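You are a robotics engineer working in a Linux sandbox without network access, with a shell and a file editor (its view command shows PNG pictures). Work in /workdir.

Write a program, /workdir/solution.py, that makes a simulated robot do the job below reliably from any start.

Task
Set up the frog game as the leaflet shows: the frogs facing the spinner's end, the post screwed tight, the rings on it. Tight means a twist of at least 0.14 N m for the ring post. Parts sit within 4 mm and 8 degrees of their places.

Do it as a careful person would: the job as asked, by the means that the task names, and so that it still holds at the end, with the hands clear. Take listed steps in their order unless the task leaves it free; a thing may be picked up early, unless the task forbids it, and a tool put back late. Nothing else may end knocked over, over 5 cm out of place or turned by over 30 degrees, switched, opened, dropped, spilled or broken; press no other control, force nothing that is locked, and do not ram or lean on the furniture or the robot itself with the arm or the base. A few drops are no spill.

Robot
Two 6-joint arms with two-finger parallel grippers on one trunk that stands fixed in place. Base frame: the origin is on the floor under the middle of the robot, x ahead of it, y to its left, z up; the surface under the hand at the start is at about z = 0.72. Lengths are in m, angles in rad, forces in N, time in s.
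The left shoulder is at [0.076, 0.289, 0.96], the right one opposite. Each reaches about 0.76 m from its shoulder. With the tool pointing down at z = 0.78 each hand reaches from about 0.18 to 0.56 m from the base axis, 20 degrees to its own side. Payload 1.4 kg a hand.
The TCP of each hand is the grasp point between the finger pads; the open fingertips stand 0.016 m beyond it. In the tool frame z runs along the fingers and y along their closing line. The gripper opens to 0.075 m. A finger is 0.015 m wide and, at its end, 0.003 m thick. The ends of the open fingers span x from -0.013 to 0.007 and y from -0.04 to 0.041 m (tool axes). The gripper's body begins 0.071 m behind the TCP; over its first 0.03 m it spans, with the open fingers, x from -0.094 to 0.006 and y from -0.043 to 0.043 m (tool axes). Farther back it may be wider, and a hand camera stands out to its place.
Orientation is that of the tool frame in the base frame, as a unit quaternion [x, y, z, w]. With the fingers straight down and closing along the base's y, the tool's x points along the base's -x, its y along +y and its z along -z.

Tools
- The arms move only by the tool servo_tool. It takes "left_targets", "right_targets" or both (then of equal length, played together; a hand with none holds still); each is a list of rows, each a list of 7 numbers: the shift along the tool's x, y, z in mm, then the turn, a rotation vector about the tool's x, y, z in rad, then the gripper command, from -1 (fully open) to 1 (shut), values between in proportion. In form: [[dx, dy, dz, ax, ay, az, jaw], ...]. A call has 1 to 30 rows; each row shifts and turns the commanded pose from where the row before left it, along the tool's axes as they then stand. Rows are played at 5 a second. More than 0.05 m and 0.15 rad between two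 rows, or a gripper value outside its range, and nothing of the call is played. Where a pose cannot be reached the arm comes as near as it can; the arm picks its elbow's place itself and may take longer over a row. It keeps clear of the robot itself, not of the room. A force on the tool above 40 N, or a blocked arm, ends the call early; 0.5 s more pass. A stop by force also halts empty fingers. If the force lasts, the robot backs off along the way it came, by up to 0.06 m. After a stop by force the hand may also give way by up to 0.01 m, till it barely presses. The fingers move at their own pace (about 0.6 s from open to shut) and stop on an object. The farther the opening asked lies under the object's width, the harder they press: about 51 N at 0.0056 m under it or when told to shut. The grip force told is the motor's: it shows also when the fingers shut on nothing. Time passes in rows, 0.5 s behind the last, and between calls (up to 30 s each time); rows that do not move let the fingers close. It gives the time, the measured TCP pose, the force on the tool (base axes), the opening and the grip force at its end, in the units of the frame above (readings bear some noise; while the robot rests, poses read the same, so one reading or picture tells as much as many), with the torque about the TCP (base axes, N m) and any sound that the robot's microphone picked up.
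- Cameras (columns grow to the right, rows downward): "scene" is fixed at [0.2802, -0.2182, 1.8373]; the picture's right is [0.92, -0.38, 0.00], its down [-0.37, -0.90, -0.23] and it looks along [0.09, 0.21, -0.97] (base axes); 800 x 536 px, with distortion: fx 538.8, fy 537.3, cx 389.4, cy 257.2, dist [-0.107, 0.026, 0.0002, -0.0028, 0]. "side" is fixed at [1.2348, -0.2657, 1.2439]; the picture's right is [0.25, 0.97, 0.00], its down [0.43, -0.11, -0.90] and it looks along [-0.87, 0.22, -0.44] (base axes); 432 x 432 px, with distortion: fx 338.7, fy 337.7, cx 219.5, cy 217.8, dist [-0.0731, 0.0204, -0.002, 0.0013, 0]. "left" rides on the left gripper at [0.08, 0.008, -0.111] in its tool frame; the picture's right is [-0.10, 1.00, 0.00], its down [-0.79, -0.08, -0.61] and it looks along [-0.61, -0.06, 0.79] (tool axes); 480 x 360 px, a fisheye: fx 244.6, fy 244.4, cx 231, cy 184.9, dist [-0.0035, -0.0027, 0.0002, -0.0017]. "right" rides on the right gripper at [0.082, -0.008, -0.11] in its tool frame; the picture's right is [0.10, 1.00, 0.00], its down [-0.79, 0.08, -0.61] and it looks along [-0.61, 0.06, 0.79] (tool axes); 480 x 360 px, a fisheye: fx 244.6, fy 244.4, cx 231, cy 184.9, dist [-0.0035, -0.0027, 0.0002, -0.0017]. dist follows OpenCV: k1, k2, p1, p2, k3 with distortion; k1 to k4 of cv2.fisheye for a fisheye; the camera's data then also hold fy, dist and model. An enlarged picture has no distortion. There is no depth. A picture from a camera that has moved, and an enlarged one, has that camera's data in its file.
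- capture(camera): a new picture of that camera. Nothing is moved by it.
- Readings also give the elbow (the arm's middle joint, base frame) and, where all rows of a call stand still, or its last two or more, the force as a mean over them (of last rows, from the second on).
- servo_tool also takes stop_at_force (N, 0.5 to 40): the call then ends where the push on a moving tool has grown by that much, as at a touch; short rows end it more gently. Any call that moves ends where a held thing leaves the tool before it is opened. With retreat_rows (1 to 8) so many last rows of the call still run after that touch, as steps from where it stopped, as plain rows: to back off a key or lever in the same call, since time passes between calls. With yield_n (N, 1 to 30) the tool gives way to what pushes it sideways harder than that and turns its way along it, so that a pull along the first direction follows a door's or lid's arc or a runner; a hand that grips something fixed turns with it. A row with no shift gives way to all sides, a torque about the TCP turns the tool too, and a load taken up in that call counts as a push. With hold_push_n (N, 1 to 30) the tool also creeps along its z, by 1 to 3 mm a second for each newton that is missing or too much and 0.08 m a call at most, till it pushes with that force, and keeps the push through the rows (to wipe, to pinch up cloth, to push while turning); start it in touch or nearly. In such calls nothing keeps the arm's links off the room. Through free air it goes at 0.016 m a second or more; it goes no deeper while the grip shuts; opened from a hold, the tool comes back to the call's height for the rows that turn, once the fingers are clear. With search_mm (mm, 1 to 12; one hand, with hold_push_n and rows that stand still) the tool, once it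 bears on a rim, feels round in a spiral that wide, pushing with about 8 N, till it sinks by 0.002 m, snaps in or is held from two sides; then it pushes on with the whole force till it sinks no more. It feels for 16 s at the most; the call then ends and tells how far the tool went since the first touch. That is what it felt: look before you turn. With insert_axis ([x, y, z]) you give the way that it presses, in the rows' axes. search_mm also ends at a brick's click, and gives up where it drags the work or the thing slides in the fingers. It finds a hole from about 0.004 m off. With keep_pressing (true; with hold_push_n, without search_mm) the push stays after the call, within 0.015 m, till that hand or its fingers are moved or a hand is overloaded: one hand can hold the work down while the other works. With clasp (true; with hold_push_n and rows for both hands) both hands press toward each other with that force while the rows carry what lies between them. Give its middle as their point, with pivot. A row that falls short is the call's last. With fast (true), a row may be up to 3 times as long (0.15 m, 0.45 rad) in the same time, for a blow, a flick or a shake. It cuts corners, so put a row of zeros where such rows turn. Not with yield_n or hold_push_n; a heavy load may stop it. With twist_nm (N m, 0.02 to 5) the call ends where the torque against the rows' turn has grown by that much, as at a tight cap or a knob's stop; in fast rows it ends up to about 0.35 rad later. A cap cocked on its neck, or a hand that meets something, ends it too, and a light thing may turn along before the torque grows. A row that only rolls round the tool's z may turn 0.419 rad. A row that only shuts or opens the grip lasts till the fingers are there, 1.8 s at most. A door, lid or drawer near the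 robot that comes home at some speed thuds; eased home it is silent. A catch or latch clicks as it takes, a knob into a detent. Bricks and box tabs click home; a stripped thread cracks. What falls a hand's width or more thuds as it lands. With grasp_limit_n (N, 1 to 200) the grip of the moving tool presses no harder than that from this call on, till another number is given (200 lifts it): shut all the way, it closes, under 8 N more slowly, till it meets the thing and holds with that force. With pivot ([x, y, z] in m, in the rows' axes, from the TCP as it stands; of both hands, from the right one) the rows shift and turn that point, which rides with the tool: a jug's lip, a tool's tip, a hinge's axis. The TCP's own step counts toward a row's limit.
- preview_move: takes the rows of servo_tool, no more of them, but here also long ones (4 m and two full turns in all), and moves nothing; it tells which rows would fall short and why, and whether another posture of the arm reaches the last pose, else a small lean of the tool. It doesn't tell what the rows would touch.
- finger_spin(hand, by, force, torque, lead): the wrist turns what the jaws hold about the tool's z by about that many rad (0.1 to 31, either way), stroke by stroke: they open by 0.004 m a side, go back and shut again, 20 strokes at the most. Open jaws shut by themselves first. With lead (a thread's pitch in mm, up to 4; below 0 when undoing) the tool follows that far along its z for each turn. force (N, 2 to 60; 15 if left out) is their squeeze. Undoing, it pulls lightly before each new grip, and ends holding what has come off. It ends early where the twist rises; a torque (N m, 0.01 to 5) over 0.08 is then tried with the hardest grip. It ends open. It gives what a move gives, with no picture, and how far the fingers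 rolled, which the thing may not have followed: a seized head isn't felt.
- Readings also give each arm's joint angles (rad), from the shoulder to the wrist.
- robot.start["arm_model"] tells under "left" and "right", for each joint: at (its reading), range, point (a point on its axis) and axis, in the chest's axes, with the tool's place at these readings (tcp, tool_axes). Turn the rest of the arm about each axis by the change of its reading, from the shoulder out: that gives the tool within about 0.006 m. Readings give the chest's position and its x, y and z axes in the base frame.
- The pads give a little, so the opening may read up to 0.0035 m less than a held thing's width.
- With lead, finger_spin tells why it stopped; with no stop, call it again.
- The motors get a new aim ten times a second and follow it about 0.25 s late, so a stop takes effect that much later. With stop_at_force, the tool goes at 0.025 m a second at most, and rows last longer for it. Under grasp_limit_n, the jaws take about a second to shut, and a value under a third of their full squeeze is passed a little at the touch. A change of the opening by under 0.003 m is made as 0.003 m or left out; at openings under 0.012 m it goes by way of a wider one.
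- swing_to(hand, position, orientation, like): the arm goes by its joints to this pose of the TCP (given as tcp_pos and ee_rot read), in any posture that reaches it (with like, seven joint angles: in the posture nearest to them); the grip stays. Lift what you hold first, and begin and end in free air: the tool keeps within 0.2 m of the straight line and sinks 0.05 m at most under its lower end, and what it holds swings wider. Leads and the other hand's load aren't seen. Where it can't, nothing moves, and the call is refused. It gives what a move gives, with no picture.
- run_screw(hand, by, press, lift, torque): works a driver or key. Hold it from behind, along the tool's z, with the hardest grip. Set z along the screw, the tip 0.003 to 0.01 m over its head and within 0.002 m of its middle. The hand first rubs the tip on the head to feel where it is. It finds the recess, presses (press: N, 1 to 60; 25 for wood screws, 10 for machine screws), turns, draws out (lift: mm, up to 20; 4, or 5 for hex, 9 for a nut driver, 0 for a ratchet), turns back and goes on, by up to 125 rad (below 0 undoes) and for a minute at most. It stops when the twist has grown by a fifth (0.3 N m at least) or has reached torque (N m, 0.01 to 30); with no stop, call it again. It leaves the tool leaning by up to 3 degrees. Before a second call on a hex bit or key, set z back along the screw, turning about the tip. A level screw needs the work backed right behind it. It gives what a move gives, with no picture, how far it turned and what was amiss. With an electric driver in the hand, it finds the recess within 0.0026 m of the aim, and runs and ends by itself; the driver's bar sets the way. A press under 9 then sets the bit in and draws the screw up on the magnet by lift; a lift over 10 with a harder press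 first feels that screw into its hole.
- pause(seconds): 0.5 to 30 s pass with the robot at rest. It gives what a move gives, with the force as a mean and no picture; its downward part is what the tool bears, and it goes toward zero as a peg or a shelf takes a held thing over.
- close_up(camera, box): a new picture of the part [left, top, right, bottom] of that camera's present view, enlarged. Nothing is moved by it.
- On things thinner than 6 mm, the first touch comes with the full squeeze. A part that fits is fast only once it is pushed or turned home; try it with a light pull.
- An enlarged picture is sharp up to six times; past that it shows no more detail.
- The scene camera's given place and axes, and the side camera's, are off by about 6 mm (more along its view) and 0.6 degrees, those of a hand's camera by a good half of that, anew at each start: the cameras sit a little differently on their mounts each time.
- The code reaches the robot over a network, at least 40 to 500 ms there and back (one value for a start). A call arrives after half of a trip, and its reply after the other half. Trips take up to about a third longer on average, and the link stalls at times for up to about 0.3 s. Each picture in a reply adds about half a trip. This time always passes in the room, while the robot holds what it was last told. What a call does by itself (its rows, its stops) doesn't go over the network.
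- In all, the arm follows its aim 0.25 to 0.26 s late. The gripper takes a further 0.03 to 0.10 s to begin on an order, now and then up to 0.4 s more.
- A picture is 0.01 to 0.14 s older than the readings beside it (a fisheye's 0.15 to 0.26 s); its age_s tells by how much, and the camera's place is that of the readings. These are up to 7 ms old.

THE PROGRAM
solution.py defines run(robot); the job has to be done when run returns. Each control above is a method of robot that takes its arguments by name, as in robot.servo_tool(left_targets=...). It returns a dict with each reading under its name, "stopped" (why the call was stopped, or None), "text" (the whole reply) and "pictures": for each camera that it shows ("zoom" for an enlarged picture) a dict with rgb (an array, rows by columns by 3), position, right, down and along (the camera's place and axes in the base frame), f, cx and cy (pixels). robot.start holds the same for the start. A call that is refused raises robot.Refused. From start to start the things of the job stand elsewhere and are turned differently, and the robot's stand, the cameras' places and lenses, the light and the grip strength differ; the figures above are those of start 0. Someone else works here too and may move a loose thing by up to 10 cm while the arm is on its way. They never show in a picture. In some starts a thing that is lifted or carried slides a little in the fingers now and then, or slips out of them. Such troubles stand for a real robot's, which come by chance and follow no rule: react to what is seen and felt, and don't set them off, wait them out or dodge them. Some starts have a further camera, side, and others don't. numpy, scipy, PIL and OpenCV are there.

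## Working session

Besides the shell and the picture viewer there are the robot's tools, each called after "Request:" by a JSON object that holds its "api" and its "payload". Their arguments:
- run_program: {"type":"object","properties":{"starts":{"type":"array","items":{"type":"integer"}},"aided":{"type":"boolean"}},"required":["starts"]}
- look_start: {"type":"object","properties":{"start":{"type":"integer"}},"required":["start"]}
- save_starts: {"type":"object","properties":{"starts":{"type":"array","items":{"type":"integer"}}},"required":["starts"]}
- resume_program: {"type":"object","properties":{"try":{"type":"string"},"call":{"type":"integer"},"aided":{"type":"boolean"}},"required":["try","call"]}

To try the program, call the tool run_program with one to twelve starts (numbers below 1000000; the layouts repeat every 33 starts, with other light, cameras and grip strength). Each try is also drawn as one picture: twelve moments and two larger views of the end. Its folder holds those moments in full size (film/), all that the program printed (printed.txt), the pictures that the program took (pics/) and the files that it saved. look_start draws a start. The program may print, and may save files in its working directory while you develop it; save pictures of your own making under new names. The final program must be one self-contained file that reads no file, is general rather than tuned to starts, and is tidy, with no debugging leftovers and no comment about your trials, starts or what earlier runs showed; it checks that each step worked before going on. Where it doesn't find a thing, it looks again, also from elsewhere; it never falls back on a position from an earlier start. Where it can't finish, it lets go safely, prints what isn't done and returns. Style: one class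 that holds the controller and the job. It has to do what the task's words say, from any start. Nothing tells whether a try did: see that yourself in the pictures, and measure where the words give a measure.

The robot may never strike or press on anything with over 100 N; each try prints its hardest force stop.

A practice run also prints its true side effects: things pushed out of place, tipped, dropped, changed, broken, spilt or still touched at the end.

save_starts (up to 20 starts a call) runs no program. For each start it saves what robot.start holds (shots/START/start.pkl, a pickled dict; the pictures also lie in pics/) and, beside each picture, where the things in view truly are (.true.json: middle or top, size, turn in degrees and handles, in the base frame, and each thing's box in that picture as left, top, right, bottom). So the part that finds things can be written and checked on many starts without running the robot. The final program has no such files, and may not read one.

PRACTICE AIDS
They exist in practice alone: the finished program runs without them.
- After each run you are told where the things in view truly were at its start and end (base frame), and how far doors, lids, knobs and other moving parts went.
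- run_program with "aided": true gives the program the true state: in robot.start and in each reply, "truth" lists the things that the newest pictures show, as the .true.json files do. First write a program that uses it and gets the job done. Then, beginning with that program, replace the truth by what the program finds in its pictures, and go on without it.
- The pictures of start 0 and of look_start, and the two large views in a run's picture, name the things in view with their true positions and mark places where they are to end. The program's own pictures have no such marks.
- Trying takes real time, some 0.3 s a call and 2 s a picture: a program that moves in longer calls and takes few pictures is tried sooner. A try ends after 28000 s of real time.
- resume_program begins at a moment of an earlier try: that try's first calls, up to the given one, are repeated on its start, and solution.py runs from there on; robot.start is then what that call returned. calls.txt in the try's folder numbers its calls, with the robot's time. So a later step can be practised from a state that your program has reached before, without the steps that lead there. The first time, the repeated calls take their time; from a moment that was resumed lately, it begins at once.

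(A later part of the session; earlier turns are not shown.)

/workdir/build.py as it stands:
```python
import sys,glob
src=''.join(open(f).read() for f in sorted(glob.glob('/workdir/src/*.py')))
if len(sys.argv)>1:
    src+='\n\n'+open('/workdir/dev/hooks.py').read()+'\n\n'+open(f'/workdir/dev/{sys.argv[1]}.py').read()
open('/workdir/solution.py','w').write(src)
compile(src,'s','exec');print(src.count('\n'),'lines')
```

```bash
cd /workdir && cat src/e_kinds.py src/d_arm.py dev/hooks.py
```

```text
# ---------------------------------------------------------------- kinds of parts: symmetry, rests and grips

def turns(axis, count):
    return [spin(axis * 2 * np.pi * k / count) for k in range(count)]


def grips(place, closing, width, tilts, down=-Z, floor=None, cost=0.0, spare=16):
    """Tool poses that pinch a part at place (mm), tilted about the closing line by degrees toward the camera.

    With floor, the lowest corner of the fingertips is put at that height. spare is the extra opening.
    """
    found = []
    for y, tilt in itertools.product((closing, -closing), tilts):
        axes = np.array([np.cross(y, down), y, down]).T @ turn(-Y * tilt * DEG)
        at = np.asarray(place, float) - axes @ PAD
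        if floor is not None:
            at[2] = floor - (TIP_CORNERS @ axes[2]).min()
        found.append((pose(at * MM, axes), width * MM, min(width + spare, 75) * MM, cost))
    return found


def inside(model, points):
    depth = np.maximum.reduceat(points @ model.planes[:, :3].T + model.planes[:, 3], model.starts, axis=1)
    return depth.min(1) < -0.8 * MM


def make_kind(name, model, stuff, holds=(), symmetry=(np.eye(4),), rests=((0, 0, 0),), known=0.6, **more):
    """A kind of part. Grips in which the hand would run into the part itself are left out."""
    hands = [hand_points(hand) for hand in HANDS]
    holds = [hold for hold in holds if not any(
        inside(model, apply(hold[0], hand.points + hand.opening * hold[1])).any() for hand in hands)]
    columns = [np.array(column) for column in zip(*holds)] or [None] * 4
    middle = (model.low + model.high) / 2
    rests = [spin(np.array(degrees) * DEG) for degrees in rests]
    rests = [shift(z=-apply(R, model.corners)[:, 2].min()) @ R for R in rests]
    skin = np.r_[model.corners, model.rows[:, :3]]
    skin = skin[np.unique(np.round(skin / (np.ptp(skin, axis=0).max() / 14)), axis=0, return_index=True)[1]]
    return Record(name=name, model=model, stuff=stuff, symmetry=np.array(symmetry), rests=rests, middle=middle, skin=skin,
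                  known=known,
                  radius=np.linalg.norm((model.corners - middle)[:, :2], axis=1).max(),
                  grips=columns[0], widths=columns[1], openings=columns[2], costs=columns[3], **more)


def alike(kind, A, B):
    """Whether a part is turned the same way at two poses, but for its symmetry."""
    return np.einsum('kij,ij->k', (A @ kind.symmetry)[:, :3, :3], B[:3, :3]).max() > 2.99


def resting(kind, T, floor=TABLE, view=None):
    """The pose near T in which a part rests on a level floor; with a view, on the same line of sight."""
    ups = np.array([rest[2, :3] for rest in kind.rests])
    downs = (T @ kind.symmetry)[:, 2, :3]
    k, r = np.unravel_index(np.argmax(downs @ ups.T), (len(downs), len(ups)))
    level = spin(Z * heading(T @ kind.symmetry[k] @ inverse(kind.rests[r]))) @ kind.rests[r] @ inverse(kind.symmetry[k])
    middle = apply(level, kind.middle)
    place = np.r_[apply(T, kind.middle)[:2], floor + middle[2]]
    return pose((on_level(view, apply(T, kind.middle), place[2]) if view else place) - middle) @ level


def make_kinds():
    tilts = range(-30, 81, 8)
    tops = {'divider': [(x, 34) for x in range(-75, 76, 25)],
            'side board': [(-52, 30), (-30, 38), (-5, 47), (20, 57), (45, 63)],
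            'back board': [(s * x, z) for s in (1, -1) for x, z in ((10, 102), (40, 97), (62, 88), (73, 72))]}
    kinds = [make_kind(name, shape(board_pieces(name)), BOARDS[name][1],
                       [g for x, z in places for g in grips((x, 0, z), Y, 6, tilts, cost=(x / 90) ** 2)],
                       turns(Z, 1 if name == 'side board' else 2)) for name, places in tops.items()]
    for name, width, depth in (('large frog', 44, 50), ('small frog', 30, 34)):
        kinds.append(make_kind(name, frog_shape(width, depth), 'brass',
                               grips((0, 0, 0), X, width, tilts, floor=4.5)
                               + grips((0, 0, 0), Y, depth, tilts, floor=4.5, cost=0.2)))
    kinds += [
        make_kind('leg', shape(leg_pieces()), 'wood',
                  grips((0, 0, 56), X, 18, tilts) + grips((0, 0, 56), Y, 18, tilts), turns(Z, 4)),
        make_kind('spinner', spinner_shape(), 'steel', grips((0, 0, 0), X, 54, range(0, 360, 10), spare=14),
                  [a @ b for a in turns(X, 4) for b in turns(Z, 2)], known=0.5),
        make_kind('ring', ring_shape(), 'brass',
                  [g for S in turns(Z, 24)[:12] for g in grips((0, 0, 0), S[:3, 0], 29, range(-24, 50, 8), floor=0.8)],
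                  turns(Z, 24)),
        make_kind('post', post_shape(), 'steel',
                  [g for S in turns(Z, 12)[:6] for z in (32, 48) for g in grips((0, 0, z), S[:3, 0], 12,
                                                                              range(-80, 81, 10), spare=20)],
                  turns(Z, 6), [(0, 97.5, 0), (0, 0, 0)]),
        make_kind('deck', deck_shape(), 'green', grips((0, -48, 11), X, 45, tilts)),
        make_kind('tray', tray_shape(), 'wood'),
        make_kind('rack', shape(rack_pieces()), 'pale'),
        make_kind('full rack', shape(rack_pieces() + [p for name, y in RACKED for p in board_pieces(name, y, 6)]), 'pale'),
        make_kind('leg rack', shape(leg_rack_pieces()), 'pale', symmetry=turns(Z, 2)),
        make_kind('full leg rack', shape(leg_rack_pieces() + [p for x in LEG_SLOTS for p in leg_pieces(x, 5)]), 'pale')]
    return {kind.name: kind for kind in kinds}


def at(x, y, z, yaw=0):
    return pose(np.array([x, y, z]) * MM, turn(Z * yaw * DEG))


# The leaflet's steps: the part, what it goes on, and its place there.
STEPS = ([('divider', 'tray', at(x, 0, 8, 90)) for x in (-32, 32)]
         + [('leg', 'tray', at(x, y, 8)) for x, y in CORNERS]
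         + [('post', 'tray', at(*STUD)), ('deck', 'tray', at(0, 0, 91)), ('large frog', 'deck', at(0, 36, 0))]
         + [('small frog', 'deck', at(x, 40, 0)) for x in (-60, 60)]
         + [('spinner', 'deck', at(0, -48, 18.4)), ('back board', 'deck', at(0, 85, 0))]
         + [('side board', 'deck', at(x, 0, 0, 90)) for x in (-103, 103)]
         + [('ring', 'tray', at(*STUD + Z * (13.4 + 9 * k))) for k in range(4)])

STROKE = 1.8
HOVER, LET_GO, SHORT = 35 * MM, 10 * MM, np.array([3.5, 2.5]) * MM

# How a part enters its socket: the depth and half of its foot in mm, its lean along x and y and its skew in degrees.
ENTRIES = {'divider': (28, (91, 3), (1.6, 20), 0.7), 'back board': (20, (85, 3), (1.8, 20), 0.7),
           'side board': (12, (65, 3), (2.2, 20), 0.9), 'leg': (28, (9, 9), (9, 8), 0),
           'large frog': (6, (22, 25), (4, 3), 0), 'small frog': (6, (15, 17), (6, 4), 0)}


# ---------------------------------------------------------------- heights over the table

CELL = 2 * MM
MAP_LOW, MAP_SIZE = np.array([0.0, -0.8]), np.array([500, 800])
BERTHS = (2 * MM, 5 * MM, 11 * MM)


def relief(model, T):
    """The top of a model at T: the first map cell under it and the heights from there on."""
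    corners = apply(T, model.corners)
    first = np.clip(((corners[:, :2].min(0) - MAP_LOW) / CELL).astype(int) - 1, 0, MAP_SIZE - 1)
    last = np.clip(((corners[:, :2].max(0) - MAP_LOW) / CELL).astype(int) + 2, first + 1, MAP_SIZE)
    grid = np.stack(np.meshgrid(*map(np.arange, first, last), indexing='ij'), -1)
    back = inverse(T)
    feet = apply(back, np.c_[(grid.reshape(-1, 2) + 0.5) * CELL + MAP_LOW, np.zeros(grid.size // 2)])
    up = back[:3, 2]
    rate = model.planes[:, :3] @ up + 1e-9
    cut = -(feet @ model.planes[:, :3].T + model.planes[:, 3] - 0.3 * MM) / rate
    enter = np.maximum.reduceat(np.where(rate < 0, cut, 0), model.starts, axis=1)
    leave = np.minimum.reduceat(np.where(rate > 0, cut, 2), model.starts, axis=1)
    top = np.where(enter < leave, leave, 0).max(1)
    for middle, axes, _ in model.eggs:
        p, d = np.linalg.solve(axes, (feet - middle).T).T, np.linalg.solve(axes, up)
        root = (p @ d) ** 2 - (d @ d) * (np.sum(p * p, 1) - 1)
        top = np.maximum(top, np.where(root > 0, (np.sqrt(np.abs(root)) - p @ d) / (d @ d), 0))
    return first, top.reshape(grid.shape[:2]).astype(np.float32)


def height_maps(reliefs):
    """Heights of all things, widened by each of the BERTHS."""
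    heights = np.full(MAP_SIZE, TABLE, np.float32)
    for (i, j), top in reliefs:
        part = heights[i:i + top.shape[0], j:j + top.shape[1]]
        np.maximum(part, top, out=part)
    sizes = [2 * int(round(berth / CELL + 0.01)) + 1 for berth in BERTHS]
    return [cv2.dilate(heights, cv2.getStructuringElement(cv2.MORPH_ELLIPSE, (n, n))) for n in sizes]


def headroom(maps, points):
    """How far points lie over each of the height maps."""
    cells = np.clip(((points[..., :2] - MAP_LOW) / CELL).astype(int), 0, MAP_SIZE - 1)
    index = cells[..., 0] * MAP_SIZE[1] + cells[..., 1]
    return np.array([points[..., 2] - heights.ravel()[index] for heights in maps])


# ---------------------------------------------------------------- arms

HANDS = ('left', 'right')
SIDE = {'left': 1.0, 'right': -1.0}
DOWN = np.diag([-1.0, 1.0, -1.0])
SHOULDER_OUT, UPPER_ARM, FOREARM, WRIST_DROP = 0.02, 0.264, np.array([0.245, 0.06]), 0.074
WRIST_TO_TCP = np.array([0.044, 0.0, 0.1663])
JOINT_LOW = np.array([-2.58, -1.535, 0.035, -1.535, -1.535, -2.059])
JOINT_HIGH = np.array([2.58, 2.059, 3.054, 1.535, 1.535, 2.059])
PLAY = np.array([4.8, 7.0, 4.5, 3.2, 3.5, 3.0]) * 1e-3     # how far a joint trails its command
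BACKLASH = np.array([1.8, 0, 0, 0, 0, 0]) * 1e-3           # the part of that which its reading does not show
STIFFNESS = np.array([80.0, 80.0, 80.0, 10.0, 10.0, 10.0])  # N m per rad
SIGHTING = np.repeat((1.0 * MM, 0.25 * DEG), 3)             # how well a look at the tray tells the tool's pose
OPEN = 75 * MM


def arm_base(hand):
    return np.array([0.06, 0.3 * SIDE[hand], 0.96])


def trunk_shape():
    """The room round the robot's trunk and shoulders that a hand has to keep out of."""
    return shape([box((0, 170), (-460, 460), (0, 868), 'black', edges=False)]
                 + [rod((60, y, 0), (60, y, 1020), 68, 'black') for y in (-300, 300)])


def joints_read(reply, hand):
    """The six joint angles of a reply, counted the same way round for both arms."""
    q, s = reply[hand + '_joint angles'], SIDE[hand]
    return np.array([-s * q[0], q[1], q[3], q[4], s * (q[5] - np.pi / 2), s * q[6]])


def arm_chain(hand, q):
    """The tool's pose for joint angles q, and a point on each joint's axis with that axis."""
    R = turn(Z * q[0])
    across = R[:, 1]
    shoulder = arm_base(hand) + SHOULDER_OUT * R[:, 0]
    elbow = shoulder + R @ turn(Y * q[1]) @ (Z * UPPER_ARM)
    bend = elbow + R @ turn(Y * (q[1] + q[2] - np.pi / 2)) @ [FOREARM[0], 0, FOREARM[1]]
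    R = R @ turn(Y * (q[1] + q[2] + q[3] - np.pi))
    wrist = bend - WRIST_DROP * R[:, 2]
    rolled = R @ turn(X * q[4]) @ turn(Z * q[5])
    axes = rolled @ DOWN
    return (pose(wrist + axes @ WRIST_TO_TCP, axes), np.array([arm_base(hand), shoulder, elbow, bend, wrist, wrist]),
            np.array([Z, across, across, across, R[:, 0], rolled[:, 2]]))


def arm_joints(hand, T, offsets=np.zeros(6)):
    """Joint readings for tool poses (one or a stack), and the room left before a limit: about rad, below 0 if none."""
    wrist = T[..., :3, 3] - T[..., :3, :3] @ WRIST_TO_TCP - arm_base(hand)
    swing = np.arctan2(wrist[..., 1], wrist[..., 0])
    c, s = np.cos(swing)[..., None], np.sin(swing)[..., None]
    R = T[..., :3, :3] @ DOWN
    row0, row1, row2 = c * R[..., 0, :] + s * R[..., 1, :], c * R[..., 1, :] - s * R[..., 0, :], R[..., 2, :]
    pitch = np.arctan2(row0[..., 2], row2[..., 2])
    lean, roll = -np.arcsin(np.clip(row1[..., 2], -1, 1)), np.arctan2(row1[..., 0], row1[..., 1])
    out = np.hypot(wrist[..., 0], wrist[..., 1]) - SHOULDER_OUT + WRIST_DROP * np.sin(pitch)
    up = wrist[..., 2] + WRIST_DROP * np.cos(pitch)
    span, fore = np.hypot(out, up), np.linalg.norm(FOREARM)
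    fold = np.arccos(np.clip((span ** 2 - UPPER_ARM ** 2 - fore ** 2) / (2 * UPPER_ARM * fore), -1, 1))
    lift = np.arctan2(out, up) - np.arctan2(fore * np.sin(fold), UPPER_ARM + fore * np.cos(fold))
    elbow = fold + np.arctan2(FOREARM[1], FOREARM[0])
    q = np.stack([swing, lift, elbow, pitch + np.pi - lift - elbow, lean, roll], -1)
    room = np.minimum(np.minimum(q - JOINT_LOW, JOINT_HIGH - q) - np.abs(offsets), 2).min(-1)
    bent = np.minimum((UPPER_ARM + fore - span) * 12, (fold - offsets[2] - 0.2) * 0.4)
    return q - offsets, np.minimum(room, bent)


def arm_slopes(hand, q, point):
    """How a point that rides on the tool shifts, and how the tool turns, with each joint (base axes)."""
    _, places, axes = arm_chain(hand, q)
    return np.r_[np.cross(axes, point - places).T, axes.T]


def error_slopes(hand, q):
    """How the tool's pose changes, in units of SIGHTING, with the joints' offsets and the base's shift and tilt."""
    point = arm_chain(hand, q)[0][:3, 3]
    tilts = np.r_[np.cross([X, Y], point - arm_base(hand)).T, np.eye(3, 2)]
    return np.c_[arm_slopes(hand, q, point), np.eye(6, 3), tilts] / SIGHTING[:, None]


def pose_read(reply, hand):
    return pose(reply[hand + '_tcp_pos'], Rotation.from_quat(reply[hand + '_ee_rot']).as_matrix())


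def row_length(A, B):
    """The way from A to B in longest rows."""
    step = gap(A, B)
    return max(np.linalg.norm(step[:3]) / 0.044, np.linalg.norm(step[3:]) / 0.135)


def paced(total):
    """Where rows end along a way of total length: a soft start, at most 1 a row and a very soft end."""
    for count in itertools.count(2):
        k = np.arange(count)
        steps = np.minimum(np.minimum(1, 0.6 * (k + 1)), 0.06 * 3.0 ** k[::-1])
        if steps.sum() >= total:
            return np.cumsum(steps) * total / steps.sum()


import pickle as _pickle, time as _time
np.set_printoptions(precision=2,suppress=True,linewidth=170)
LOG=[]
class Spy:
    def __init__(s,robot): s.r=robot; s.start=robot.start; s.Refused=robot.Refused; s.n=0; s.game=None; s.clock=robot.start.get('clock',0)
    def __getattr__(s,name):
        f=getattr(s.r,name)
        def g(**kw):
            r=f(**kw); s.n+=1; s.clock=r.get('clock',s.clock)
            LOG.append(dict(n=s.n,call=name,kw=kw,reply={k:v for k,v in r.items() if k!='pictures'},
                 arms={a.hand:{k:getattr(a,k,None) for k in('aim','bias','slack','command','offsets','base','mount')} for a in s.game.arms} if s.game else None))
            return r
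        return g
def _draw(view,model,T,screens=(),s=1.5,img=None,col=None):
    im=cv2.resize(view.rgb[...,::-1],None,fx=s,fy=s,interpolation=cv2.INTER_CUBIC) if img is None else img
    e=seen_edges(view,model,T,screens)
    for uv,n,k in zip(e.uv,e.normal,e.kind):
        q=(uv+0.5)*s-0.5;t=n[::-1]*[1,-1]*0.8
        cv2.line(im,tuple(np.round((q-t)*16).astype(int)),tuple(np.round((q+t)*16).astype(int)),col or ((255,0,255) if k else (255,255,0)),1,cv2.LINE_AA,4)
    return im
_trace=open('trace.txt','w')
def trace(*a):
    print(*a,file=_trace,flush=True)
def _note(self,tag,view=None,model=None,fit=None,screens=(),**more):
    n=self.robot.n
    text=' '.join(f'{k}={np.round(v,2) if isinstance(v,(float,np.ndarray)) else v}' for k,v in more.items())
    if fit is not None:text=f'sup={fit.support:.2f} n={fit.count} sh={fit.share:.2f} '+text
    trace(f"[{n} {self.reply['clock']:.0f}s] {tag} {text}")
    if view is not None:
        view.drawn=_draw(view,model,fit.T,screens,img=getattr(view,'drawn',None))
        cv2.imwrite(f'v{n:04d}.jpg',view.drawn)
        _pickle.dump(dict(rgb=view.rgb,f=view.f,centre=view.centre,camera=view.camera,T=fit.T,things=[(t.kind.name,t.T) for t in self.things],
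            arms={a.hand:(self.tool(a),a.width) for a in self.arms}),open(f'v{n:04d}.pkl','wb'))
FrogGame.note=_note
import glob as _glob, io as _io, os as _os, traceback as _tb
class _P(_pickle.Pickler):
    def persistent_id(s,o):
        return s.ids.get(id(o))
class _U(_pickle.Unpickler):
    def persistent_load(s,k): return s.kinds[k]
def checkpoint(g,tag):
    st={k:v for k,v in vars(g).items() if k not in('robot','kinds')};st['reply']={k:v for k,v in g.reply.items() if k!='pictures'}
    with open(f"ck_{g.robot.n:04d}_{tag}_{g.robot.clock:.2f}.pkl",'wb') as f:
        p=_P(f);p.ids={id(k):n for n,k in g.kinds.items()};p.dump((g.robot.n,tag,st))
    _pickle.dump(LOG,open('log.pkl','wb'));trace(f'== checkpoint {tag} call {g.robot.n} cpu {_time.process_time():.0f}')
def begin(robot):
    spy=Spy(robot);clock=robot.start.get('clock',0)
    if clock>0:
        s=_os.getcwd().split('_start')[-1].split('_')[0]
        f=min(sorted(_glob.glob(f'/workdir/runs/*_start{s}/ck_*.pkl'))[::-1],key=lambda f:abs(float(f[:-4].split('_')[-1])-clock))
        assert abs(float(f[:-4].split('_')[-1])-clock)<1.0,(f,clock)
        g=FrogGame.__new__(FrogGame);g.robot=spy;g.kinds=make_kinds()
        u=_U(open(f,'rb'));u.kinds=g.kinds;spy.n,tag,st=u.load();vars(g).update(st);spy.game=g;trace('resumed',f);g.plate=relief(trunk_shape(),np.eye(4))
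        for a in g.arms:a.push=getattr(a,'push',np.zeros(6))
        for t in g.things:t.relief=None
        if abs(g.tray.T[2,3]-TABLE)<0.001:
            for t in g.things:
                if t.placed:t.T=shift(z=0.002)@t.T
            for a in g.arms:a.base=shift(z=0.002)@a.base
        return g,tag
    g=FrogGame(spy);spy.game=g
    return g,None
```

```bash
cd /workdir && cat src/g_look.py
```

```text
    # ------------------------------------------------------------ looking

    def shoot(self, arm, points):
        """An enlarged picture of these points, by an arm's camera or, with no arm, by the scene camera."""
        name = arm.hand if arm else 'scene'
        camera = self.tool(arm) @ arm.mount if arm else self.scene
        reply = self.robot.close_up(camera=name, box=zoom_box(self.lenses[name], apply(inverse(camera), points)))
        return make_view(reply['pictures']['zoom'], camera)

    def screens(self, arm, without=()):
        """All that may hide something from a camera."""
        found = [(thing.kind.model, thing.T) for thing in self.things if not any(thing is t for t in without)]
        if arm:
            found.append((fingers_shape(round(max(arm.width, 0) / MM * 2) / 2), self.tool(arm)))
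        return found

    def add(self, name, T):
        self.things.append(Record(kind=self.kinds[name], T=T, relief=None, placed=name == 'tray'))
        return self.things[-1]

    def update(self, thing, seen, about):
        """Shifts and turns a thing on its level to where a point of it was seen; the game moves as one."""
        before, after = apply(thing.T, about), apply(seen, about)
        change = shift(*after[:2]) @ spin(Z * turn_of(seen @ thing.T.T)[2]) @ shift(*-before[:2])
        for other in self.things:
            if other is thing or (thing.placed and other.placed):
                other.T = change @ other.T

    def locate(self, arm, view, thing, reach):
        """Fits a standing thing: where it is thought to be or, if that suits less well, within reach of there."""
        kind = thing.kind
        screens = self.screens(arm, [thing])
        height, tilt = (0.8, 0.3) if thing.placed else (1.5, 0.8)
        step = np.degrees(0.005 / kind.radius)
        trust = spread((3, 3, height), (tilt, tilt, step / 2))
        fit = refine(view, kind.model, thing.T, thing.T, in_frame(trust, thing.T), screens, (6, 4, 2.5, 1.4, 0.8))
        if fit.support < 0.88:
            count = int(min(reach / 0.008, 180 / step))
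            guesses = turned(thing.T, step * np.arange(-count, count + 1), kind.middle)
            moved = hunt(view, kind.model, guesses, reach, trust, screens, step)
            fit = moved if moved.support > fit.support + 0.02 else fit
        fit.good = fit.support > kind.known and fit.count > 25
        self.note('locate ' + kind.name, view, kind.model, fit, screens, off=gap(thing.T, fit.T) / ([MM] * 3 + [DEG] * 3))
        return fit

    def find_large(self, view, name, middle, height, yaw):
        """Finds a large thing in the scene camera's overview: first about where it is looked for, then all over."""
        model = self.kinds[name].model
        screens = self.screens(None)
        for places, angles in (([(0, -0.1), (0, 0.1)], np.arange(-25, 26, 5)),
                               (itertools.product((-0.12, 0.12), (-0.45, -0.15, 0.15, 0.45)), np.arange(0, 360, 5))):
            guesses = [T for place in places for T in turned(pose((*np.add(middle, place), height)), yaw + angles)]
            fit = hunt(view, model, guesses, 0.17, spread((30, 30, 8), (0.6, 0.6, 8)), screens, 5)
            if fit.support > 0.42:
                close = self.shoot(None, around(apply(fit.T, model.corners), 0.03))
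                fit = refine(close, model, fit.T, fit.T, spread((10, 10, 8), (0.6, 0.6, 2)), screens, (6, 4, 2, 1.3, 0.8))
                if fit.support > 0.55:
                    return upright(pose(on_level(close, fit.T[:3, 3], height), fit.T[:3, :3]))
        raise RuntimeError(f'the {name} was not found')

    def survey(self):
        """Finds the tray, the deck and the two racks with what stands in them."""
        view = self.shoot(None, np.array(list(itertools.product((0.22, 0.7), (-0.45, 0.58), [TABLE]))))
        self.tray = self.add('tray', self.find_large(view, 'tray', (0.48, 0.05), TABLE + 2 * MM, -90))
        middle = self.tray.T[:2, 3]
        self.deck = self.add('deck', self.find_large(view, 'deck', middle + (0, 0.3), TABLE + 30 * MM, -90))
        rack = self.add('rack', self.find_large(view, 'full rack', middle + (0.05, -0.25), TABLE, 0))
        for name, y in RACKED:
            self.add(name, rack.T @ shift(0, y * MM, 6 * MM))
        rack = self.add('leg rack', self.find_large(view, 'full leg rack', middle + (-0.15, 0.27), TABLE, -90))
        for x in LEG_SLOTS:
            self.add('leg', rack.T @ shift(x * MM, 0, 5 * MM))

    def spot(self, view, screens, wanted):
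        """Adds the things that a picture shows loose on the table, of the wanted kinds, and strikes them off."""
        for stuff in sorted({self.kinds[name].stuff for name in wanted}):
            radii = [self.kinds[name].radius for name in wanted if self.kinds[name].stuff == stuff]
            for ray in seeds(view, stuff, max(min(radii), 0.018), screens)[:4 + len(radii)]:
                best, enough = None, 0.68
                for name in dict.fromkeys(wanted):
                    kind = self.kinds[name]
                    if kind.stuff == stuff and (best is None or best[1].support < enough):
                        fit = self.fit_on_table(view, kind, ray, screens)
                        if fit.share > 0.45 and fit.support > kind.known + 0.3 * (1 - fit.share) and (
                                best is None or fit.support > best[1].support):
                            best = name, fit
                if best and not self.overlaps(self.kinds[best[0]], best[1].T):
                    wanted.remove(best[0])
                    thing = self.add(best[0], best[1].T)
                    thing.T = resting(thing.kind, thing.T, view=view)
                    screens = screens + [(thing.kind.model, thing.T)]
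                    self.note('spot ' + best[0], view, thing.kind.model, best[1], at=thing.T[:3, 3] / MM)

    def overlaps(self, kind, T):
        """Whether a thing at T would take up the room of one that is known."""
        core = apply(T, kind.middle + 0.6 * (kind.skin - kind.middle))
        return any(inside(model, apply(inverse(U), core)).mean() > 0.15 for model, U in self.screens(None))

    def fit_on_table(self, view, kind, ray, screens):
        """The best fit of a kind, in any of its rests and turned any way, about where a ray meets the table."""
        fits = []
        for rest in kind.rests:
            middle = apply(rest, kind.middle)
            place = on_level(view, view.camera[:3, 3] + ray, TABLE + middle[2])
            if not framed(view, place, 0.02):
                return NO_FIT
            period = next((a for a in (15, 60, 90, 180) if alike(kind, rest, spin(Z * a * DEG) @ rest)), 360)
            step = period / np.ceil(period * DEG * kind.radius / 0.007)
            guesses = turned(pose(place - middle) @ rest, np.arange(0, period, step), kind.middle)
            fits.append(hunt(view, kind.model, guesses, 0.02, spread((10, 10, 4), (1.5, 1.5, 10)), screens, step))
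        return max(fits, key=lambda fit: fit.support)

    def open_spots(self, focus):
        """Spots all over the free part of the table, and how far each is from the focus."""
        spots = np.array(list(itertools.product(np.arange(0.2, 0.77, 0.02), np.arange(-0.56, 0.6, 0.02), [TABLE + 0.01])))
        spots = spots[headroom(self.maps(), spots)[2] > 0]
        return spots, np.linalg.norm(spots[:, :2] - focus, axis=1)

    def search_scene(self, wanted, focus):
        """Looks for loose things of these kinds by the scene camera, from the focus outward; gives those not found."""
        wanted = list(wanted)
        for arm in self.arms:
            self.park(arm)
        spots, far = self.open_spots(focus)
        left = np.ones(len(spots), bool)
        while wanted and np.count_nonzero(left & (far < 0.36)) > 8:
            middle = spots[left & (np.linalg.norm(spots - spots[left][np.argmin(far[left])], axis=1) < 0.2)].mean(0)
            view = self.shoot(None, around(middle, 0.17))
            self.spot(view, self.screens(None), wanted)
            left &= ~framed(view, spots, 0.035) & (np.linalg.norm(spots - middle, axis=1) > 0.1)
        return wanted

    def search_by_hand(self, wanted, focus):
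        """The same by the hands' cameras, first where the scene camera cannot see."""
        wanted = list(wanted)
        spots, far = self.open_spots(focus)
        for left in (~self.in_sight(spots, self.scene[:3, 3]) & (far < 0.45), np.ones(len(spots), bool)):
            for _ in range(6):
                if wanted and left.any():
                    crowd = (np.linalg.norm(spots[left, None] - spots[left], axis=2) < 0.07).sum(1)
                    middle = spots[left][np.argmax(crowd * (1 - far[left]))]
                    left = left & (np.linalg.norm(spots - middle, axis=1) > 0.05)
                    arm = self.go_and_see(around(middle, 0.04), 0.28)
                    if arm:
                        view = self.shoot(arm, around(middle, 0.15))
                        self.spot(view, self.screens(arm), wanted)
                        left &= ~(framed(view, spots, 0.035) & self.in_sight(spots, view.camera[:3, 3]))
        return wanted

    def in_sight(self, points, eye, without=()):
        seen = np.ones(len(points), bool)
        for model, T in self.screens(None, without):
            seen &= ~hidden(model, apply(inverse(T), points), apply(inverse(T), eye), 2 * MM)
        return seen

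    def go_and_see(self, points, distance, arms=None, without=(), avoid=()):
        """Takes a hand's camera to where it sees most of these points; gives that arm, if there is one."""
        options = []
        for arm in arms or self.arms:
            tools, joints = self.viewpoints(arm, points.mean(0), (distance, 1.25 * distance))
            costs = 0.3 * np.abs(joints - arm.q).max(1) + 3 * (1 + (tools[:, :3, :3] @ SIGHT)[:, 2])
            for k in np.argsort(costs)[:60:2]:
                eye = (tools[k] @ arm.mount)[:3, 3]
                unseen = 1 - self.in_sight(points, eye, without).mean()
                again = sum(np.linalg.norm(eye - old) < 0.08 for old in avoid)
                options.append((costs[k] + 6 * unseen + 3 * again, len(options), arm, tools[k]))
        if options:
            _, _, arm, tool = min(options)
            self.take_over(arm)
            self.travel(arm, tool)
            return arm

    def viewpoints(self, arm, point, distances, margin=0.03, sight=SIGHT):
        """Tool poses in free air from which a line of sight of the arm's camera meets a point, and their joints."""
        toward = point - arm_base(arm.hand)
        swing = turn(Z * np.arctan2(toward[1], toward[0]))
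        tools = []
        for tilt, lean, roll in itertools.product(range(0, 61, 15), (-24, 0, 24), range(-100, 101, 25)):
            axes = swing @ turn(-Y * tilt * DEG) @ turn(X * lean * DEG) @ turn(Z * roll * DEG) @ DOWN
            tools += [pose(point - axes @ (arm.mount[:3, 3] + distance * sight), axes) for distance in distances]
        tools = np.array(tools)
        q, room = self.joints(arm, tools)
        good = (room > 0.12) & ((tools[:, :3, :3] @ sight)[:, 2] < -0.6)
        good[good] = self.clearance(arm, tools[good], self.maps(), OPEN)[2] > margin
        return tools[good], q[good]

    def fit_mount(self, arm):
        """Finds how the hand's camera truly sits, from where it sees the fingers."""
        tool, model = self.tool(arm), fingers_shape(round(arm.width / MM * 2) / 2)
        view = self.shoot(arm, apply(tool, around(model.rows[:, :3], 0.008)))
        fits = [hunt(view, model, [pose(view.camera[:3, 2] * depth * MM) @ tool], 6 * MM, spread(3, 0.4), level=False)
                for depth in (-6, -3, 0, 3, 6)]
        fit = max(fits, key=lambda fit: fit.support)
        self.note('mount', view, model, fit, at=(inverse(fit.T) @ view.camera)[:3, 3] / MM)
        if fit.support > arm.mount_support:
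            arm.mount, arm.mount_support = inverse(fit.T) @ view.camera, fit.support

    def solve_errors(self, arm, sightings):
        """Fits the joints' offsets and the pose of the arm's base to camera poses; gives each sighting's misfit."""
        errors = np.zeros(11)
        for _ in range(5):
            arm.offsets = errors[:6]
            arm.base = pose(arm_base(arm.hand) + errors[6:9], turn(np.r_[errors[9:], 0])) @ pose(-arm_base(arm.hand))
            info = np.diag(1 / np.repeat((0.06, 0.015, 0.015), (6, 3, 2)) ** 2)
            pull, misfits = -info @ errors, []
            for q, camera in sightings:
                tool, seen = self.tool(arm, q), camera @ inverse(arm.mount)
                miss = np.r_[(seen - tool)[:3, 3], turn_of(seen @ tool.T)] / SIGHTING
                J = error_slopes(arm.hand, q + arm.offsets)
                info, pull = info + J.T @ J, pull + J.T @ miss
                misfits.append(np.linalg.norm(miss))
            errors = errors + np.linalg.solve(info, pull)
        return info, misfits

    def calibrate(self, arm):
        """Finds the errors of an arm's readings by looking at the tray from several sides."""
        self.take_over(arm)
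        tray, sightings, tried = self.tray, [], []
        middle = apply(tray.T, (0, 0, 20 * MM))
        while len(tried) < 12:
            info, misfits = self.solve_errors(arm, sightings)
            if len(sightings) >= 5:
                self.note('misfits', m=np.array(misfits), off=arm.offsets * 1e3, base=gap(np.eye(4), arm.base) * 1e3)
                if max(misfits) < 5 and arm.mount_support > 0.55:
                    return
                del sightings[int(np.argmax(misfits))]
                continue
            for_mount = bool(sightings) and arm.mount_support < 0.85
            if for_mount:
                tools, joints = self.viewpoints(arm, middle - 12 * MM * Z, (0.23, 0.26), sight=unit(-arm.mount[:3, 3]))
            else:
                tools, joints = self.viewpoints(arm, middle, (0.25, 0.3), 0.03 if sightings else 0.05)
            gains = [np.linalg.slogdet(info + J.T @ J)[1] - 0.6 * np.abs(q - arm.q).max()
                     - 9 * sum(np.abs(q - old).max() < 0.3 for old in tried)
                     for q in joints for J in [error_slopes(arm.hand, q)]]
            best = int(np.argmax(gains))
            tried.append(joints[best])
            self.travel(arm, tools[best], 52 * MM)
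            if for_mount:
                self.fit_mount(arm)
            view = self.shoot(arm, apply(tray.T, tray.kind.model.corners))
            away = unit(middle - view.camera[:3, 3])
            guesses = [pose(away * depth * MM) @ T for depth in (-24, -12, 0, 12, 24) for T in turned(tray.T, range(-8, 9, 4))]
            fit = hunt(view, tray.kind.model, guesses, 0.06, spread(20, 4), self.screens(arm, [tray]), 4, level=False)
            self.note('cal', view, tray.kind.model, fit)
            if fit.support > 0.72 and fit.share > 0.25:
                sightings.append((arm.q, tray.T @ inverse(fit.T) @ view.camera))
        raise RuntimeError(f'the {arm.hand} arm could not be calibrated')
```

```bash
cd /workdir && cat src/c_vision.py
```

```text
# ---------------------------------------------------------------- pictures

def camera_told(picture):
    axes = Rotation.from_matrix(np.array([picture['right'], picture['down'], picture['along']]).T).as_matrix()
    return pose(picture['position'], axes)


def make_view(picture, camera=None):
    """A pinhole picture with its camera's pose and a colour space in which edges are looked for."""
    rgb = np.ascontiguousarray(picture['rgb'], np.uint8)
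    lab = cv2.cvtColor(cv2.GaussianBlur(rgb.astype(np.float32) / 255, (0, 0), 0.7), cv2.COLOR_RGB2LAB)
    return Record(rgb=rgb, lab=lab, f=float(picture['f']), centre=np.array([picture['cx'], picture['cy']], float),
                  camera=camera_told(picture) if camera is None else camera, size=np.array(rgb.shape[1::-1]), cache={})


def zoom_box(lens, points):
    """The box to enlarge so that it takes in these points, which are given in the frame of the lens's camera."""
    size = np.array(lens['rgb'].shape[1::-1], float)
    off = np.linalg.norm(points[:, :2], axis=1, keepdims=True) + 1e-9
    if lens.get('model') == 'fisheye':
        radius, form = np.arctan2(off, points[:, 2:]), np.ones(2)
    else:
        radius, form = np.minimum(off / np.maximum(points[:, 2:], 0.05), 1.3), size / size[1]
    radius = radius * (1 + lens['dist'][0] * radius ** 2 + lens['dist'][1] * radius ** 4)
    uv = np.clip(lens['f'] * radius * points[:, :2] / off + [lens['cx'], lens['cy']], 0, size)
    half = np.clip(np.max(np.ptp(uv, axis=0) / form), size[0] / form[0] / 6, size[1] - 2) * form / 2
    middle = np.clip((uv.min(0) + uv.max(0)) / 2, half + 0.5, size - half - 0.5)
    return [float(v) for v in np.r_[middle - half, middle + half]]


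def project(view, points):
    return view.f * points[..., :2] / np.maximum(points[..., 2:], 1e-3) + view.centre


def ramp(value, zero, one):
    return np.clip((value - zero) / (one - zero), 0, 1)


def likeness(lab, stuff):
    """How well colours suit a material, from 0 to 1."""
    light, chroma = lab[..., 0], np.hypot(lab[..., 1], lab[..., 2])
    strength = chroma / (light + 12)
    if stuff == 'black':
        return np.maximum(ramp(light, 48, 34), ramp(chroma, 24, 14))
    if stuff == 'mouth':
        return ramp(light, 48, 34) * ramp(lab[..., 1] - 0.7 * lab[..., 2], -1, 3)
    if stuff == 'paper':
        return ramp(light, 30, 50) * ramp(strength, 0.3, 0.2)
    if stuff == 'steel':
        return 0.5 + 0.5 * ramp(strength, 0.4, 0.2)
    hue, width = HUES[stuff]
    off = np.abs(wrap(np.degrees(np.arctan2(lab[..., 2], lab[..., 1])) - hue, 360))
    return ramp(off, width + 10, width) * ramp(strength, 0.14, 0.30)


HUES = {'wood': (64, 16), 'green': (145, 26), 'blue': (284, 22), 'red': (32, 16), 'yellow': (88, 16),
        'brass': (88, 20), 'pale': (82, 22)}


def seen_edges(view, model, T, screens=()):
    """The edges of the model at T as they would lie in the picture; screens are models, with poses, in the way.

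    Samples weigh the more, the fewer others run the same way.
    """
    eye, world = view.camera[:3, 3], T
    T = inverse(view.camera) @ T
    edges = outline(model, inverse(T)[:3, 3])
    points = apply(T, edges.points)
    uv = project(view, points)
    keep = (points[:, 2] > 0.02) & np.all((uv > 4) & (uv < view.size - 5), axis=1)
    ahead = apply(world, edges.points)
    ahead += 3 * MM * unit(eye - ahead)
    for other, U in screens:
        back = inverse(U)
        keep[keep] = ~hidden(other, apply(back, ahead[keep]), apply(back, eye), 0.7 * MM)
    points, uv = points[keep], uv[keep]
    along = unit(project(view, points + 1e-4 * edges.along[keep] @ T[:3, :3].T) - uv)
    normal = along[:, ::-1] * [1, -1]
    out = project(view, points + 1e-4 * edges.out[keep] @ T[:3, :3].T) - uv
    normal *= np.where(np.sum(normal * out, 1) < 0, -1, 1)[:, None]
    ways = ((normal @ [1, 1j]) ** 2)[:, None] ** np.arange(4)
    weight = np.maximum((ways @ (ways.conj().sum(0) * (1, 1.5, 1, 0.5))).real / 4 + 6, 6) ** -0.7
    return Record(points=edges.points[keep], uv=uv, normal=normal, kind=edges.kind[keep], stuff=edges.stuff[keep],
                  weight=weight / max(weight.sum(), 1e-9), share=len(uv) / max(len(keep), 1))


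def edge_candidates(view, edges, reach):
    """Up to four colour steps across each edge sample: their offsets in pixels and how likely each is."""
    steps = np.arange(-reach - 4, reach + 5, dtype=np.float32)
    profile = 0
    for side in (-2, -1, 0, 1, 2):
        at = (edges.uv + side * edges.normal[:, ::-1] * [1, -1])[:, None] + steps[:, None] * edges.normal[:, None]
        profile = profile + cv2.remap(view.lab, at.astype(np.float32), None, cv2.INTER_LINEAR,
                                      borderMode=cv2.BORDER_REPLICATE) / 5
    slope = (profile[:, 2:] - profile[:, :-2]) / 2
    size = np.linalg.norm(slope, axis=2)
    before, here, after = size[:, 2:-4], size[:, 3:-3], size[:, 4:-2]
    like = np.zeros(profile.shape[:2], np.float32)
    for index in np.unique(edges.stuff):
        like[edges.stuff == index] = likeness(profile[edges.stuff == index], STUFFS[index])
    inside = np.maximum(like[:, :-8], like[:, 2:-6])
    outside = np.minimum(like[:, 8:], like[:, 6:-2])
    shiny = edges.stuff[:, None] == STUFFS.index('steel')
    crease = (np.where(shiny | (slope[:, 3:-3, 0] < 0), 1.0, 0.6) * (0.04 + 0.96 * np.maximum(inside, outside))
              * (0.45 + 0.55 * np.minimum(inside, outside)))
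    suits = np.where(edges.kind[:, None], (0.04 + 0.96 * inside) * (1 - 0.35 * outside), crease)
    worth = np.where((here > before) & (here >= after), suits * ramp(here, 0.5, 1.2) * here / (here + 2.0), 0)
    offset = steps[4:-4] + 0.5 * (before - after) / np.minimum(before - 2 * here + after, -1e-6)
    best = np.argsort(-worth, axis=1)[:, :4]
    worth = np.take_along_axis(worth, best, 1)
    return np.where(worth > 0, np.take_along_axis(offset, best, 1), 0), worth


def edge_slopes(view, T, points, normal):
    """How far edge points move across their edges, in pixels, for a nudge of the model."""
    q = apply(T, points)
    across = np.c_[normal, -np.sum(normal * q[:, :2], 1) / q[:, 2]] * (view.f / q[:, 2:]) @ T[:3, :3]
    return np.c_[across, np.cross(points, across)]


def spread(shifts, turns):
    """Information matrix for the given uncertainties in mm and degrees."""
    return np.diag(1 / np.r_[np.broadcast_to(shifts, 3) * MM, np.broadcast_to(turns, 3) * DEG] ** 2)


NO_FIT = Record(T=None, support=0.0, count=0, share=0.0)


def refine(view, model, T, prior, trust, screens=(), blurs=(4.0, 2.0, 1.0, 0.7)):
    """Pulls the model at T onto the picture's edges, held to the pose prior by the information trust.

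    All outlines may seem to swell or shrink a little, so that a thing's apparent width says little of its distance.
    """
    result = Record(**{**vars(NO_FIT), 'T': T})
    back = inverse(view.camera)
    pixel = pixel_size(view, apply(T, (model.low + model.high) / 2))
    held, swell = np.diag(np.full(7, (pixel / (0.25 * MM)) ** 2)), 0.0
    held[:6, :6] = trust
    for blur in np.unique(np.maximum(blurs, min(0.4 * MM / pixel, 2.0)))[::-1]:
        edges = seen_edges(view, model, T, screens)
        if len(edges.uv) < 8:
            return result
        offset, worth = edge_candidates(view, edges, int(2.5 * blur + 2))
        scale = 1 / (0.35 * (1 + len(edges.uv) / 20) ** 0.5 * max(1.0, blur)) ** 2
        for _ in range(4):
            moved = np.sum((project(view, apply(back @ T, edges.points)) - edges.uv) * edges.normal, 1)
            miss = offset - (moved + swell * edges.kind)[:, None]
            pull = worth * np.exp(-0.5 * (miss / blur) ** 2)
            weight = pull.sum(1) / (pull.sum(1) + 0.15)
            miss = np.sum(pull * miss, 1) / (pull.sum(1) + 1e-9)
            J = np.c_[edge_slopes(view, back @ T, edges.points, edges.normal), edges.kind]
            step = np.linalg.solve(scale * (J.T * weight) @ J + held,
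                                   scale * J.T @ (weight * miss) + held @ np.r_[gap(T, prior), -swell])
            T, swell = nudge(T, step[:6]), swell + step[6]
        result = Record(T=T, support=float(edges.weight @ np.minimum(pull.max(1) / 0.45, 1)), count=len(miss),
                        share=edges.share)
    return result


def edge_map(view, scale, stuff, sector):
    """Strength of the edges that face one of 16 ways and have the material behind them, in a shrunk picture."""
    if (scale, stuff, sector) in view.cache:
        return view.cache[scale, stuff, sector]
    if scale not in view.cache:
        lab = cv2.resize(view.lab, None, fx=1 / scale, fy=1 / scale, interpolation=cv2.INTER_AREA)
        gx, gy = cv2.Sobel(lab, cv2.CV_32F, 1, 0) / 8, cv2.Sobel(lab, cv2.CV_32F, 0, 1) / 8
        view.cache[scale] = lab, np.sum(gx * gx, 2), np.sum(gx * gy, 2), np.sum(gy * gy, 2)
    lab, xx, xy, yy = view.cache[scale]
    if (scale, stuff) not in view.cache:
        view.cache[scale, stuff] = likeness(lab, STUFFS[stuff]).astype(np.float32)
    c, s = float(np.cos(sector * np.pi / 8)), float(np.sin(sector * np.pi / 8))
    square = np.maximum(c * c * xx + 2 * c * s * xy + s * s * yy, 0)
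    size = np.sqrt(square)
    inside, outside = [cv2.warpAffine(view.cache[scale, stuff], np.float32([[1, 0, d * c], [0, 1, d * s]]),
                                      lab.shape[1::-1]) for d in (1.5, -1.5)]
    worth = size / (size + 3) * (square / (xx + yy + 0.3)) ** 3 * (0.05 + 0.95 * inside) * (1 - 0.4 * outside)
    view.cache[scale, stuff, sector] = cv2.GaussianBlur(worth, (0, 0), 0.7)
    return view.cache[scale, stuff, sector]


def slide(view, model, T, reach, scale, screens=(), most=200):
    """Slides the model's edges over the picture by up to reach pixels; gives the best score and that pose."""
    edges = seen_edges(view, model, T, screens)
    if len(edges.uv) < 8:
        return 0.0, T
    r = int(np.ceil(reach / scale))
    votes = np.zeros((2 * r + 1, 2 * r + 1), np.float32)
    chosen = np.unique(np.linspace(0, len(edges.uv) - 1, most).astype(int))
    sectors = np.round(np.arctan2(edges.normal[:, 1], edges.normal[:, 0]) * 8 / np.pi).astype(int) % 16
    cells = np.round((edges.uv + 0.5) / scale - 0.5).astype(int)
    weights = edges.weight[chosen] / edges.weight[chosen].mean()
    for weight, (stuff, sector, u, v) in zip(weights.tolist(), np.c_[edges.stuff, sectors, cells][chosen].tolist()):
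        worth = edge_map(view, scale, stuff, sector)
        part = worth[max(v - r, 0):v + r + 1, max(u - r, 0):u + r + 1]
        top, left = max(r - v, 0), max(r - u, 0)
        votes[top:top + part.shape[0], left:left + part.shape[1]] += weight * part
    v, u = np.unravel_index(np.argmax(votes), votes.shape)
    depth = apply(inverse(view.camera) @ T, edges.points.mean(0))[2]
    return float(votes[v, u]) / (len(chosen) + 15), pose(view.camera[:3, :2] @ [u - r, v - r] * scale * depth / view.f) @ T


def pixel_size(view, point):
    return max(apply(inverse(view.camera), point)[2], 0.05) / view.f


def framed(view, points, margin):
    """Which points lie in the picture, at least margin (m) from its border."""
    points = apply(inverse(view.camera), points)
    uv = project(view, points)
    return np.minimum(uv, view.size - uv).min(-1) * np.maximum(points[..., 2], 0) / view.f > margin


def on_level(view, point, height):
    """Where the camera's ray through a point meets a height."""
    eye = view.camera[:3, 3]
    return eye + (point - eye) * (height - eye[2]) / min(point[2] - eye[2], -1e-3)


def turned(T, angles, about=(0, 0, 0)):
    """T turned by each of the angles (degrees) about the upright through one of its points."""
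    point = apply(T, about)
    return [pose(point) @ spin(Z * angle * DEG) @ pose(-point) @ T for angle in angles]


def in_frame(trust, T):
    """An information matrix in base axes, restated in the axes of T."""
    axes = np.kron(np.eye(2), T[:3, :3])
    return axes.T @ trust @ axes


def hunt(view, model, guesses, reach, trust, screens=(), step=0.0, level=True):
    """The best fit of a model within reach (m) of any of the guesses, which lie step degrees apart.

    With level, the model keeps the height of its guess till the last refinement.
    """
    middle, size = (model.low + model.high) / 2, np.linalg.norm(model.high - model.low)
    places = np.array([apply(guess, middle) for guess in guesses])
    pixel = pixel_size(view, places[0])
    screens = [(other, U) for other, U in screens if passes(
        other, apply(inverse(U), places), apply(inverse(U), view.camera[:3, 3]), reach + size / 2).any()]
    coarse = int(np.clip(round(min(size / pixel, 1.2 * view.size[1]) / 42), 2, 6))
    fine = (coarse + 1) // 2

    def slid(guess, pixels, scale):
        score, T = slide(view, model, guess, pixels, scale, screens)
        at = apply(T, middle)
        return score, pose(on_level(view, at, apply(guess, middle)[2]) - at) @ T if level else T

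    tries = sorted((slid(guess, reach / pixel, coarse) for guess in guesses), key=lambda t: -t[0])
    tries = [max((slid(U, 2 * coarse, fine) for U in turned(T, {-step / 3, 0, step / 3}, middle)), key=lambda t: t[0])
             for score, T in tries[:4] if score >= 0.7 * tries[0][0]]
    fits = [refine(view, model, T, T, in_frame(trust, T), screens, [b for b in (6, 4, 2.5, 1.4) if b <= 2 * fine] + [0.8])
            for score, T in tries if score >= 0.75 * max(t[0] for t in tries)]
    return max(fits, key=lambda fit: fit.support * fit.count / (fit.count + 20))


def seeds(view, stuff, radius, screens):
    """Rays (base axes) to the likeliest spots, outside the screens, for a thing of this material and size."""
    pixel = (view.camera[2, 3] - TABLE) / view.f / max(-view.camera[2, 2], 0.5)
    if stuff == 'steel':
        slopes = [cv2.Sobel(view.lab[..., 0], cv2.CV_32F, k, 1 - k) / 8 for k in (0, 1)]
        grey = cv2.erode(likeness(view.lab, stuff).astype(np.float32) * 2 - 1, np.ones((9, 9), np.uint8))
        worth = grey * ramp(np.hypot(*slopes), 0.8, 2.5) * 2
    else:
        worth = likeness(view.lab, stuff).astype(np.float32) ** 2
    for corners in (apply(inverse(view.camera) @ T, hull) for model, T in screens for hull in model.hulls):
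        if corners[:, 2].min() > 0.02:
            hull = cv2.convexHull(np.clip(project(view, corners), -9e3, 9e3).astype(np.int32))
            cv2.fillConvexPoly(worth, hull, 0)
            cv2.polylines(worth, [hull], True, 0, int(6 * MM / pixel) + 1)
    worth = cv2.resize(worth, None, fx=0.25, fy=0.25, interpolation=cv2.INTER_AREA)
    blob, wide = [cv2.GaussianBlur(worth, (0, 0), radius / pixel / k) for k in (8, 2)]
    worth = blob - wide
    size = int(radius / pixel / 4) * 2 + 1
    v, u = np.nonzero((worth == cv2.dilate(worth, np.ones((size, size), np.uint8))) & (worth > 0.08))
    order = np.argsort(-worth[v, u])
    return np.c_[(np.c_[u, v][order] * 4 + 1.5 - view.centre) / view.f, np.ones(len(u))] @ view.camera[:3, :3].T
```

```bash
cd /workdir && sed -i "s/-clock)<1.0,(f,clock)/-clock)<4.0,(f,clock)/" dev/hooks.py && python3 build.py p12 && ls runs/025_start0/ck* runs/023_start0/ck*
```

```text
1803 lines
runs/023_start0/ck_0035_0_79.30.pkl
runs/023_start0/ck_0045_held_95.00.pkl
runs/025_start0/ck_0086_1_173.10.pkl
runs/025_start0/ck_0103_2_201.50.pkl
runs/025_start0/ck_0175_3_331.20.pkl
runs/025_start0/ck_0200_4_380.30.pkl
runs/025_start0/ck_0251_5_476.30.pkl
runs/025_start0/ck_0284_6_531.80.pkl
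```

Request:
{"api": "resume_program", "payload": {"try": "025_start0", "call": 284}}

```text
start 0: the program ran to its end; ended at 531 s after 0 calls; force stops 0; side effects: none; picture: runs/027_start0/film.png
truly, at the start (base frame, m): green game deck middle [0.474, 0.294, 0.76], turned -96.0 degrees; blue lane divider middle [0.555, -0.171, 0.748], turned -13.0 degrees; red side board middle [0.538, -0.245, 0.763], turned -13.0 degrees; blue lane divider middle [0.546, -0.208, 0.748], turned -13.0 degrees; red side board middle [0.529, -0.282, 0.763], turned -13.0 degrees; yellow back board middle [0.521, -0.319, 0.783], turned -13.0 degrees; game leg middle [0.284, 0.327, 0.77], turned -82.0 degrees; game leg middle [0.291, 0.275, 0.77], turned -82.0 degrees; game leg middle [0.298, 0.224, 0.77], turned -82.0 degrees; game leg middle [0.305, 0.172, 0.77], turned -82.0 degrees; large brass frog middle [0.628, -0.41, 0.749], turned 162.0 degrees; small brass frog middle [0.416, -0.392, 0.742], turned 47.0 degrees; small brass frog middle [0.408, -0.178, 0.742], turned -52.0 degrees; paddle spinner middle [0.341, -0.357, 0.73], turned -96.0 degrees; brass throwing ring middle [0.332, -0.254, 0.724], turned -20.0 degrees; brass throwing ring middle [0.554, -0.459, 0.724], turned -103.0 degrees
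truly, at the end (base frame, m): green game deck middle [0.474, 0.294, 0.76], turned -96.0 degrees; blue lane divider middle [0.454, -0.032, 0.752], turned 0.0 degrees; red side board middle [0.538, -0.245, 0.763], turned -13.0 degrees; blue lane divider middle [0.454, 0.032, 0.752], turned 0.0 degrees; red side board middle [0.529, -0.282, 0.763], turned -13.0 degrees; yellow back board middle [0.521, -0.319, 0.783], turned -13.0 degrees; game leg middle [0.372, 0.103, 0.775], turned -180.0 degrees; game leg middle [0.372, -0.103, 0.775], turned -89.0 degrees; game leg middle [0.538, -0.104, 0.775], turned 180.0 degrees; game leg middle [0.538, 0.103, 0.775], turned 1.0 degrees; large brass frog middle [0.628, -0.41, 0.749], turned 162.0 degrees; small brass frog middle [0.416, -0.392, 0.742], turned 47.0 degrees; small brass frog middle [0.408, -0.178, 0.742], turned -52.0 degrees; paddle spinner middle [0.341, -0.357, 0.73], turned -96.0 degrees; brass throwing ring middle [0.332, -0.254, 0.724], turned -20.0 degrees; brass throwing ring middle [0.554, -0.459, 0.724], turned -103.0 degrees
FAILED no way was found to take the post to its place
```

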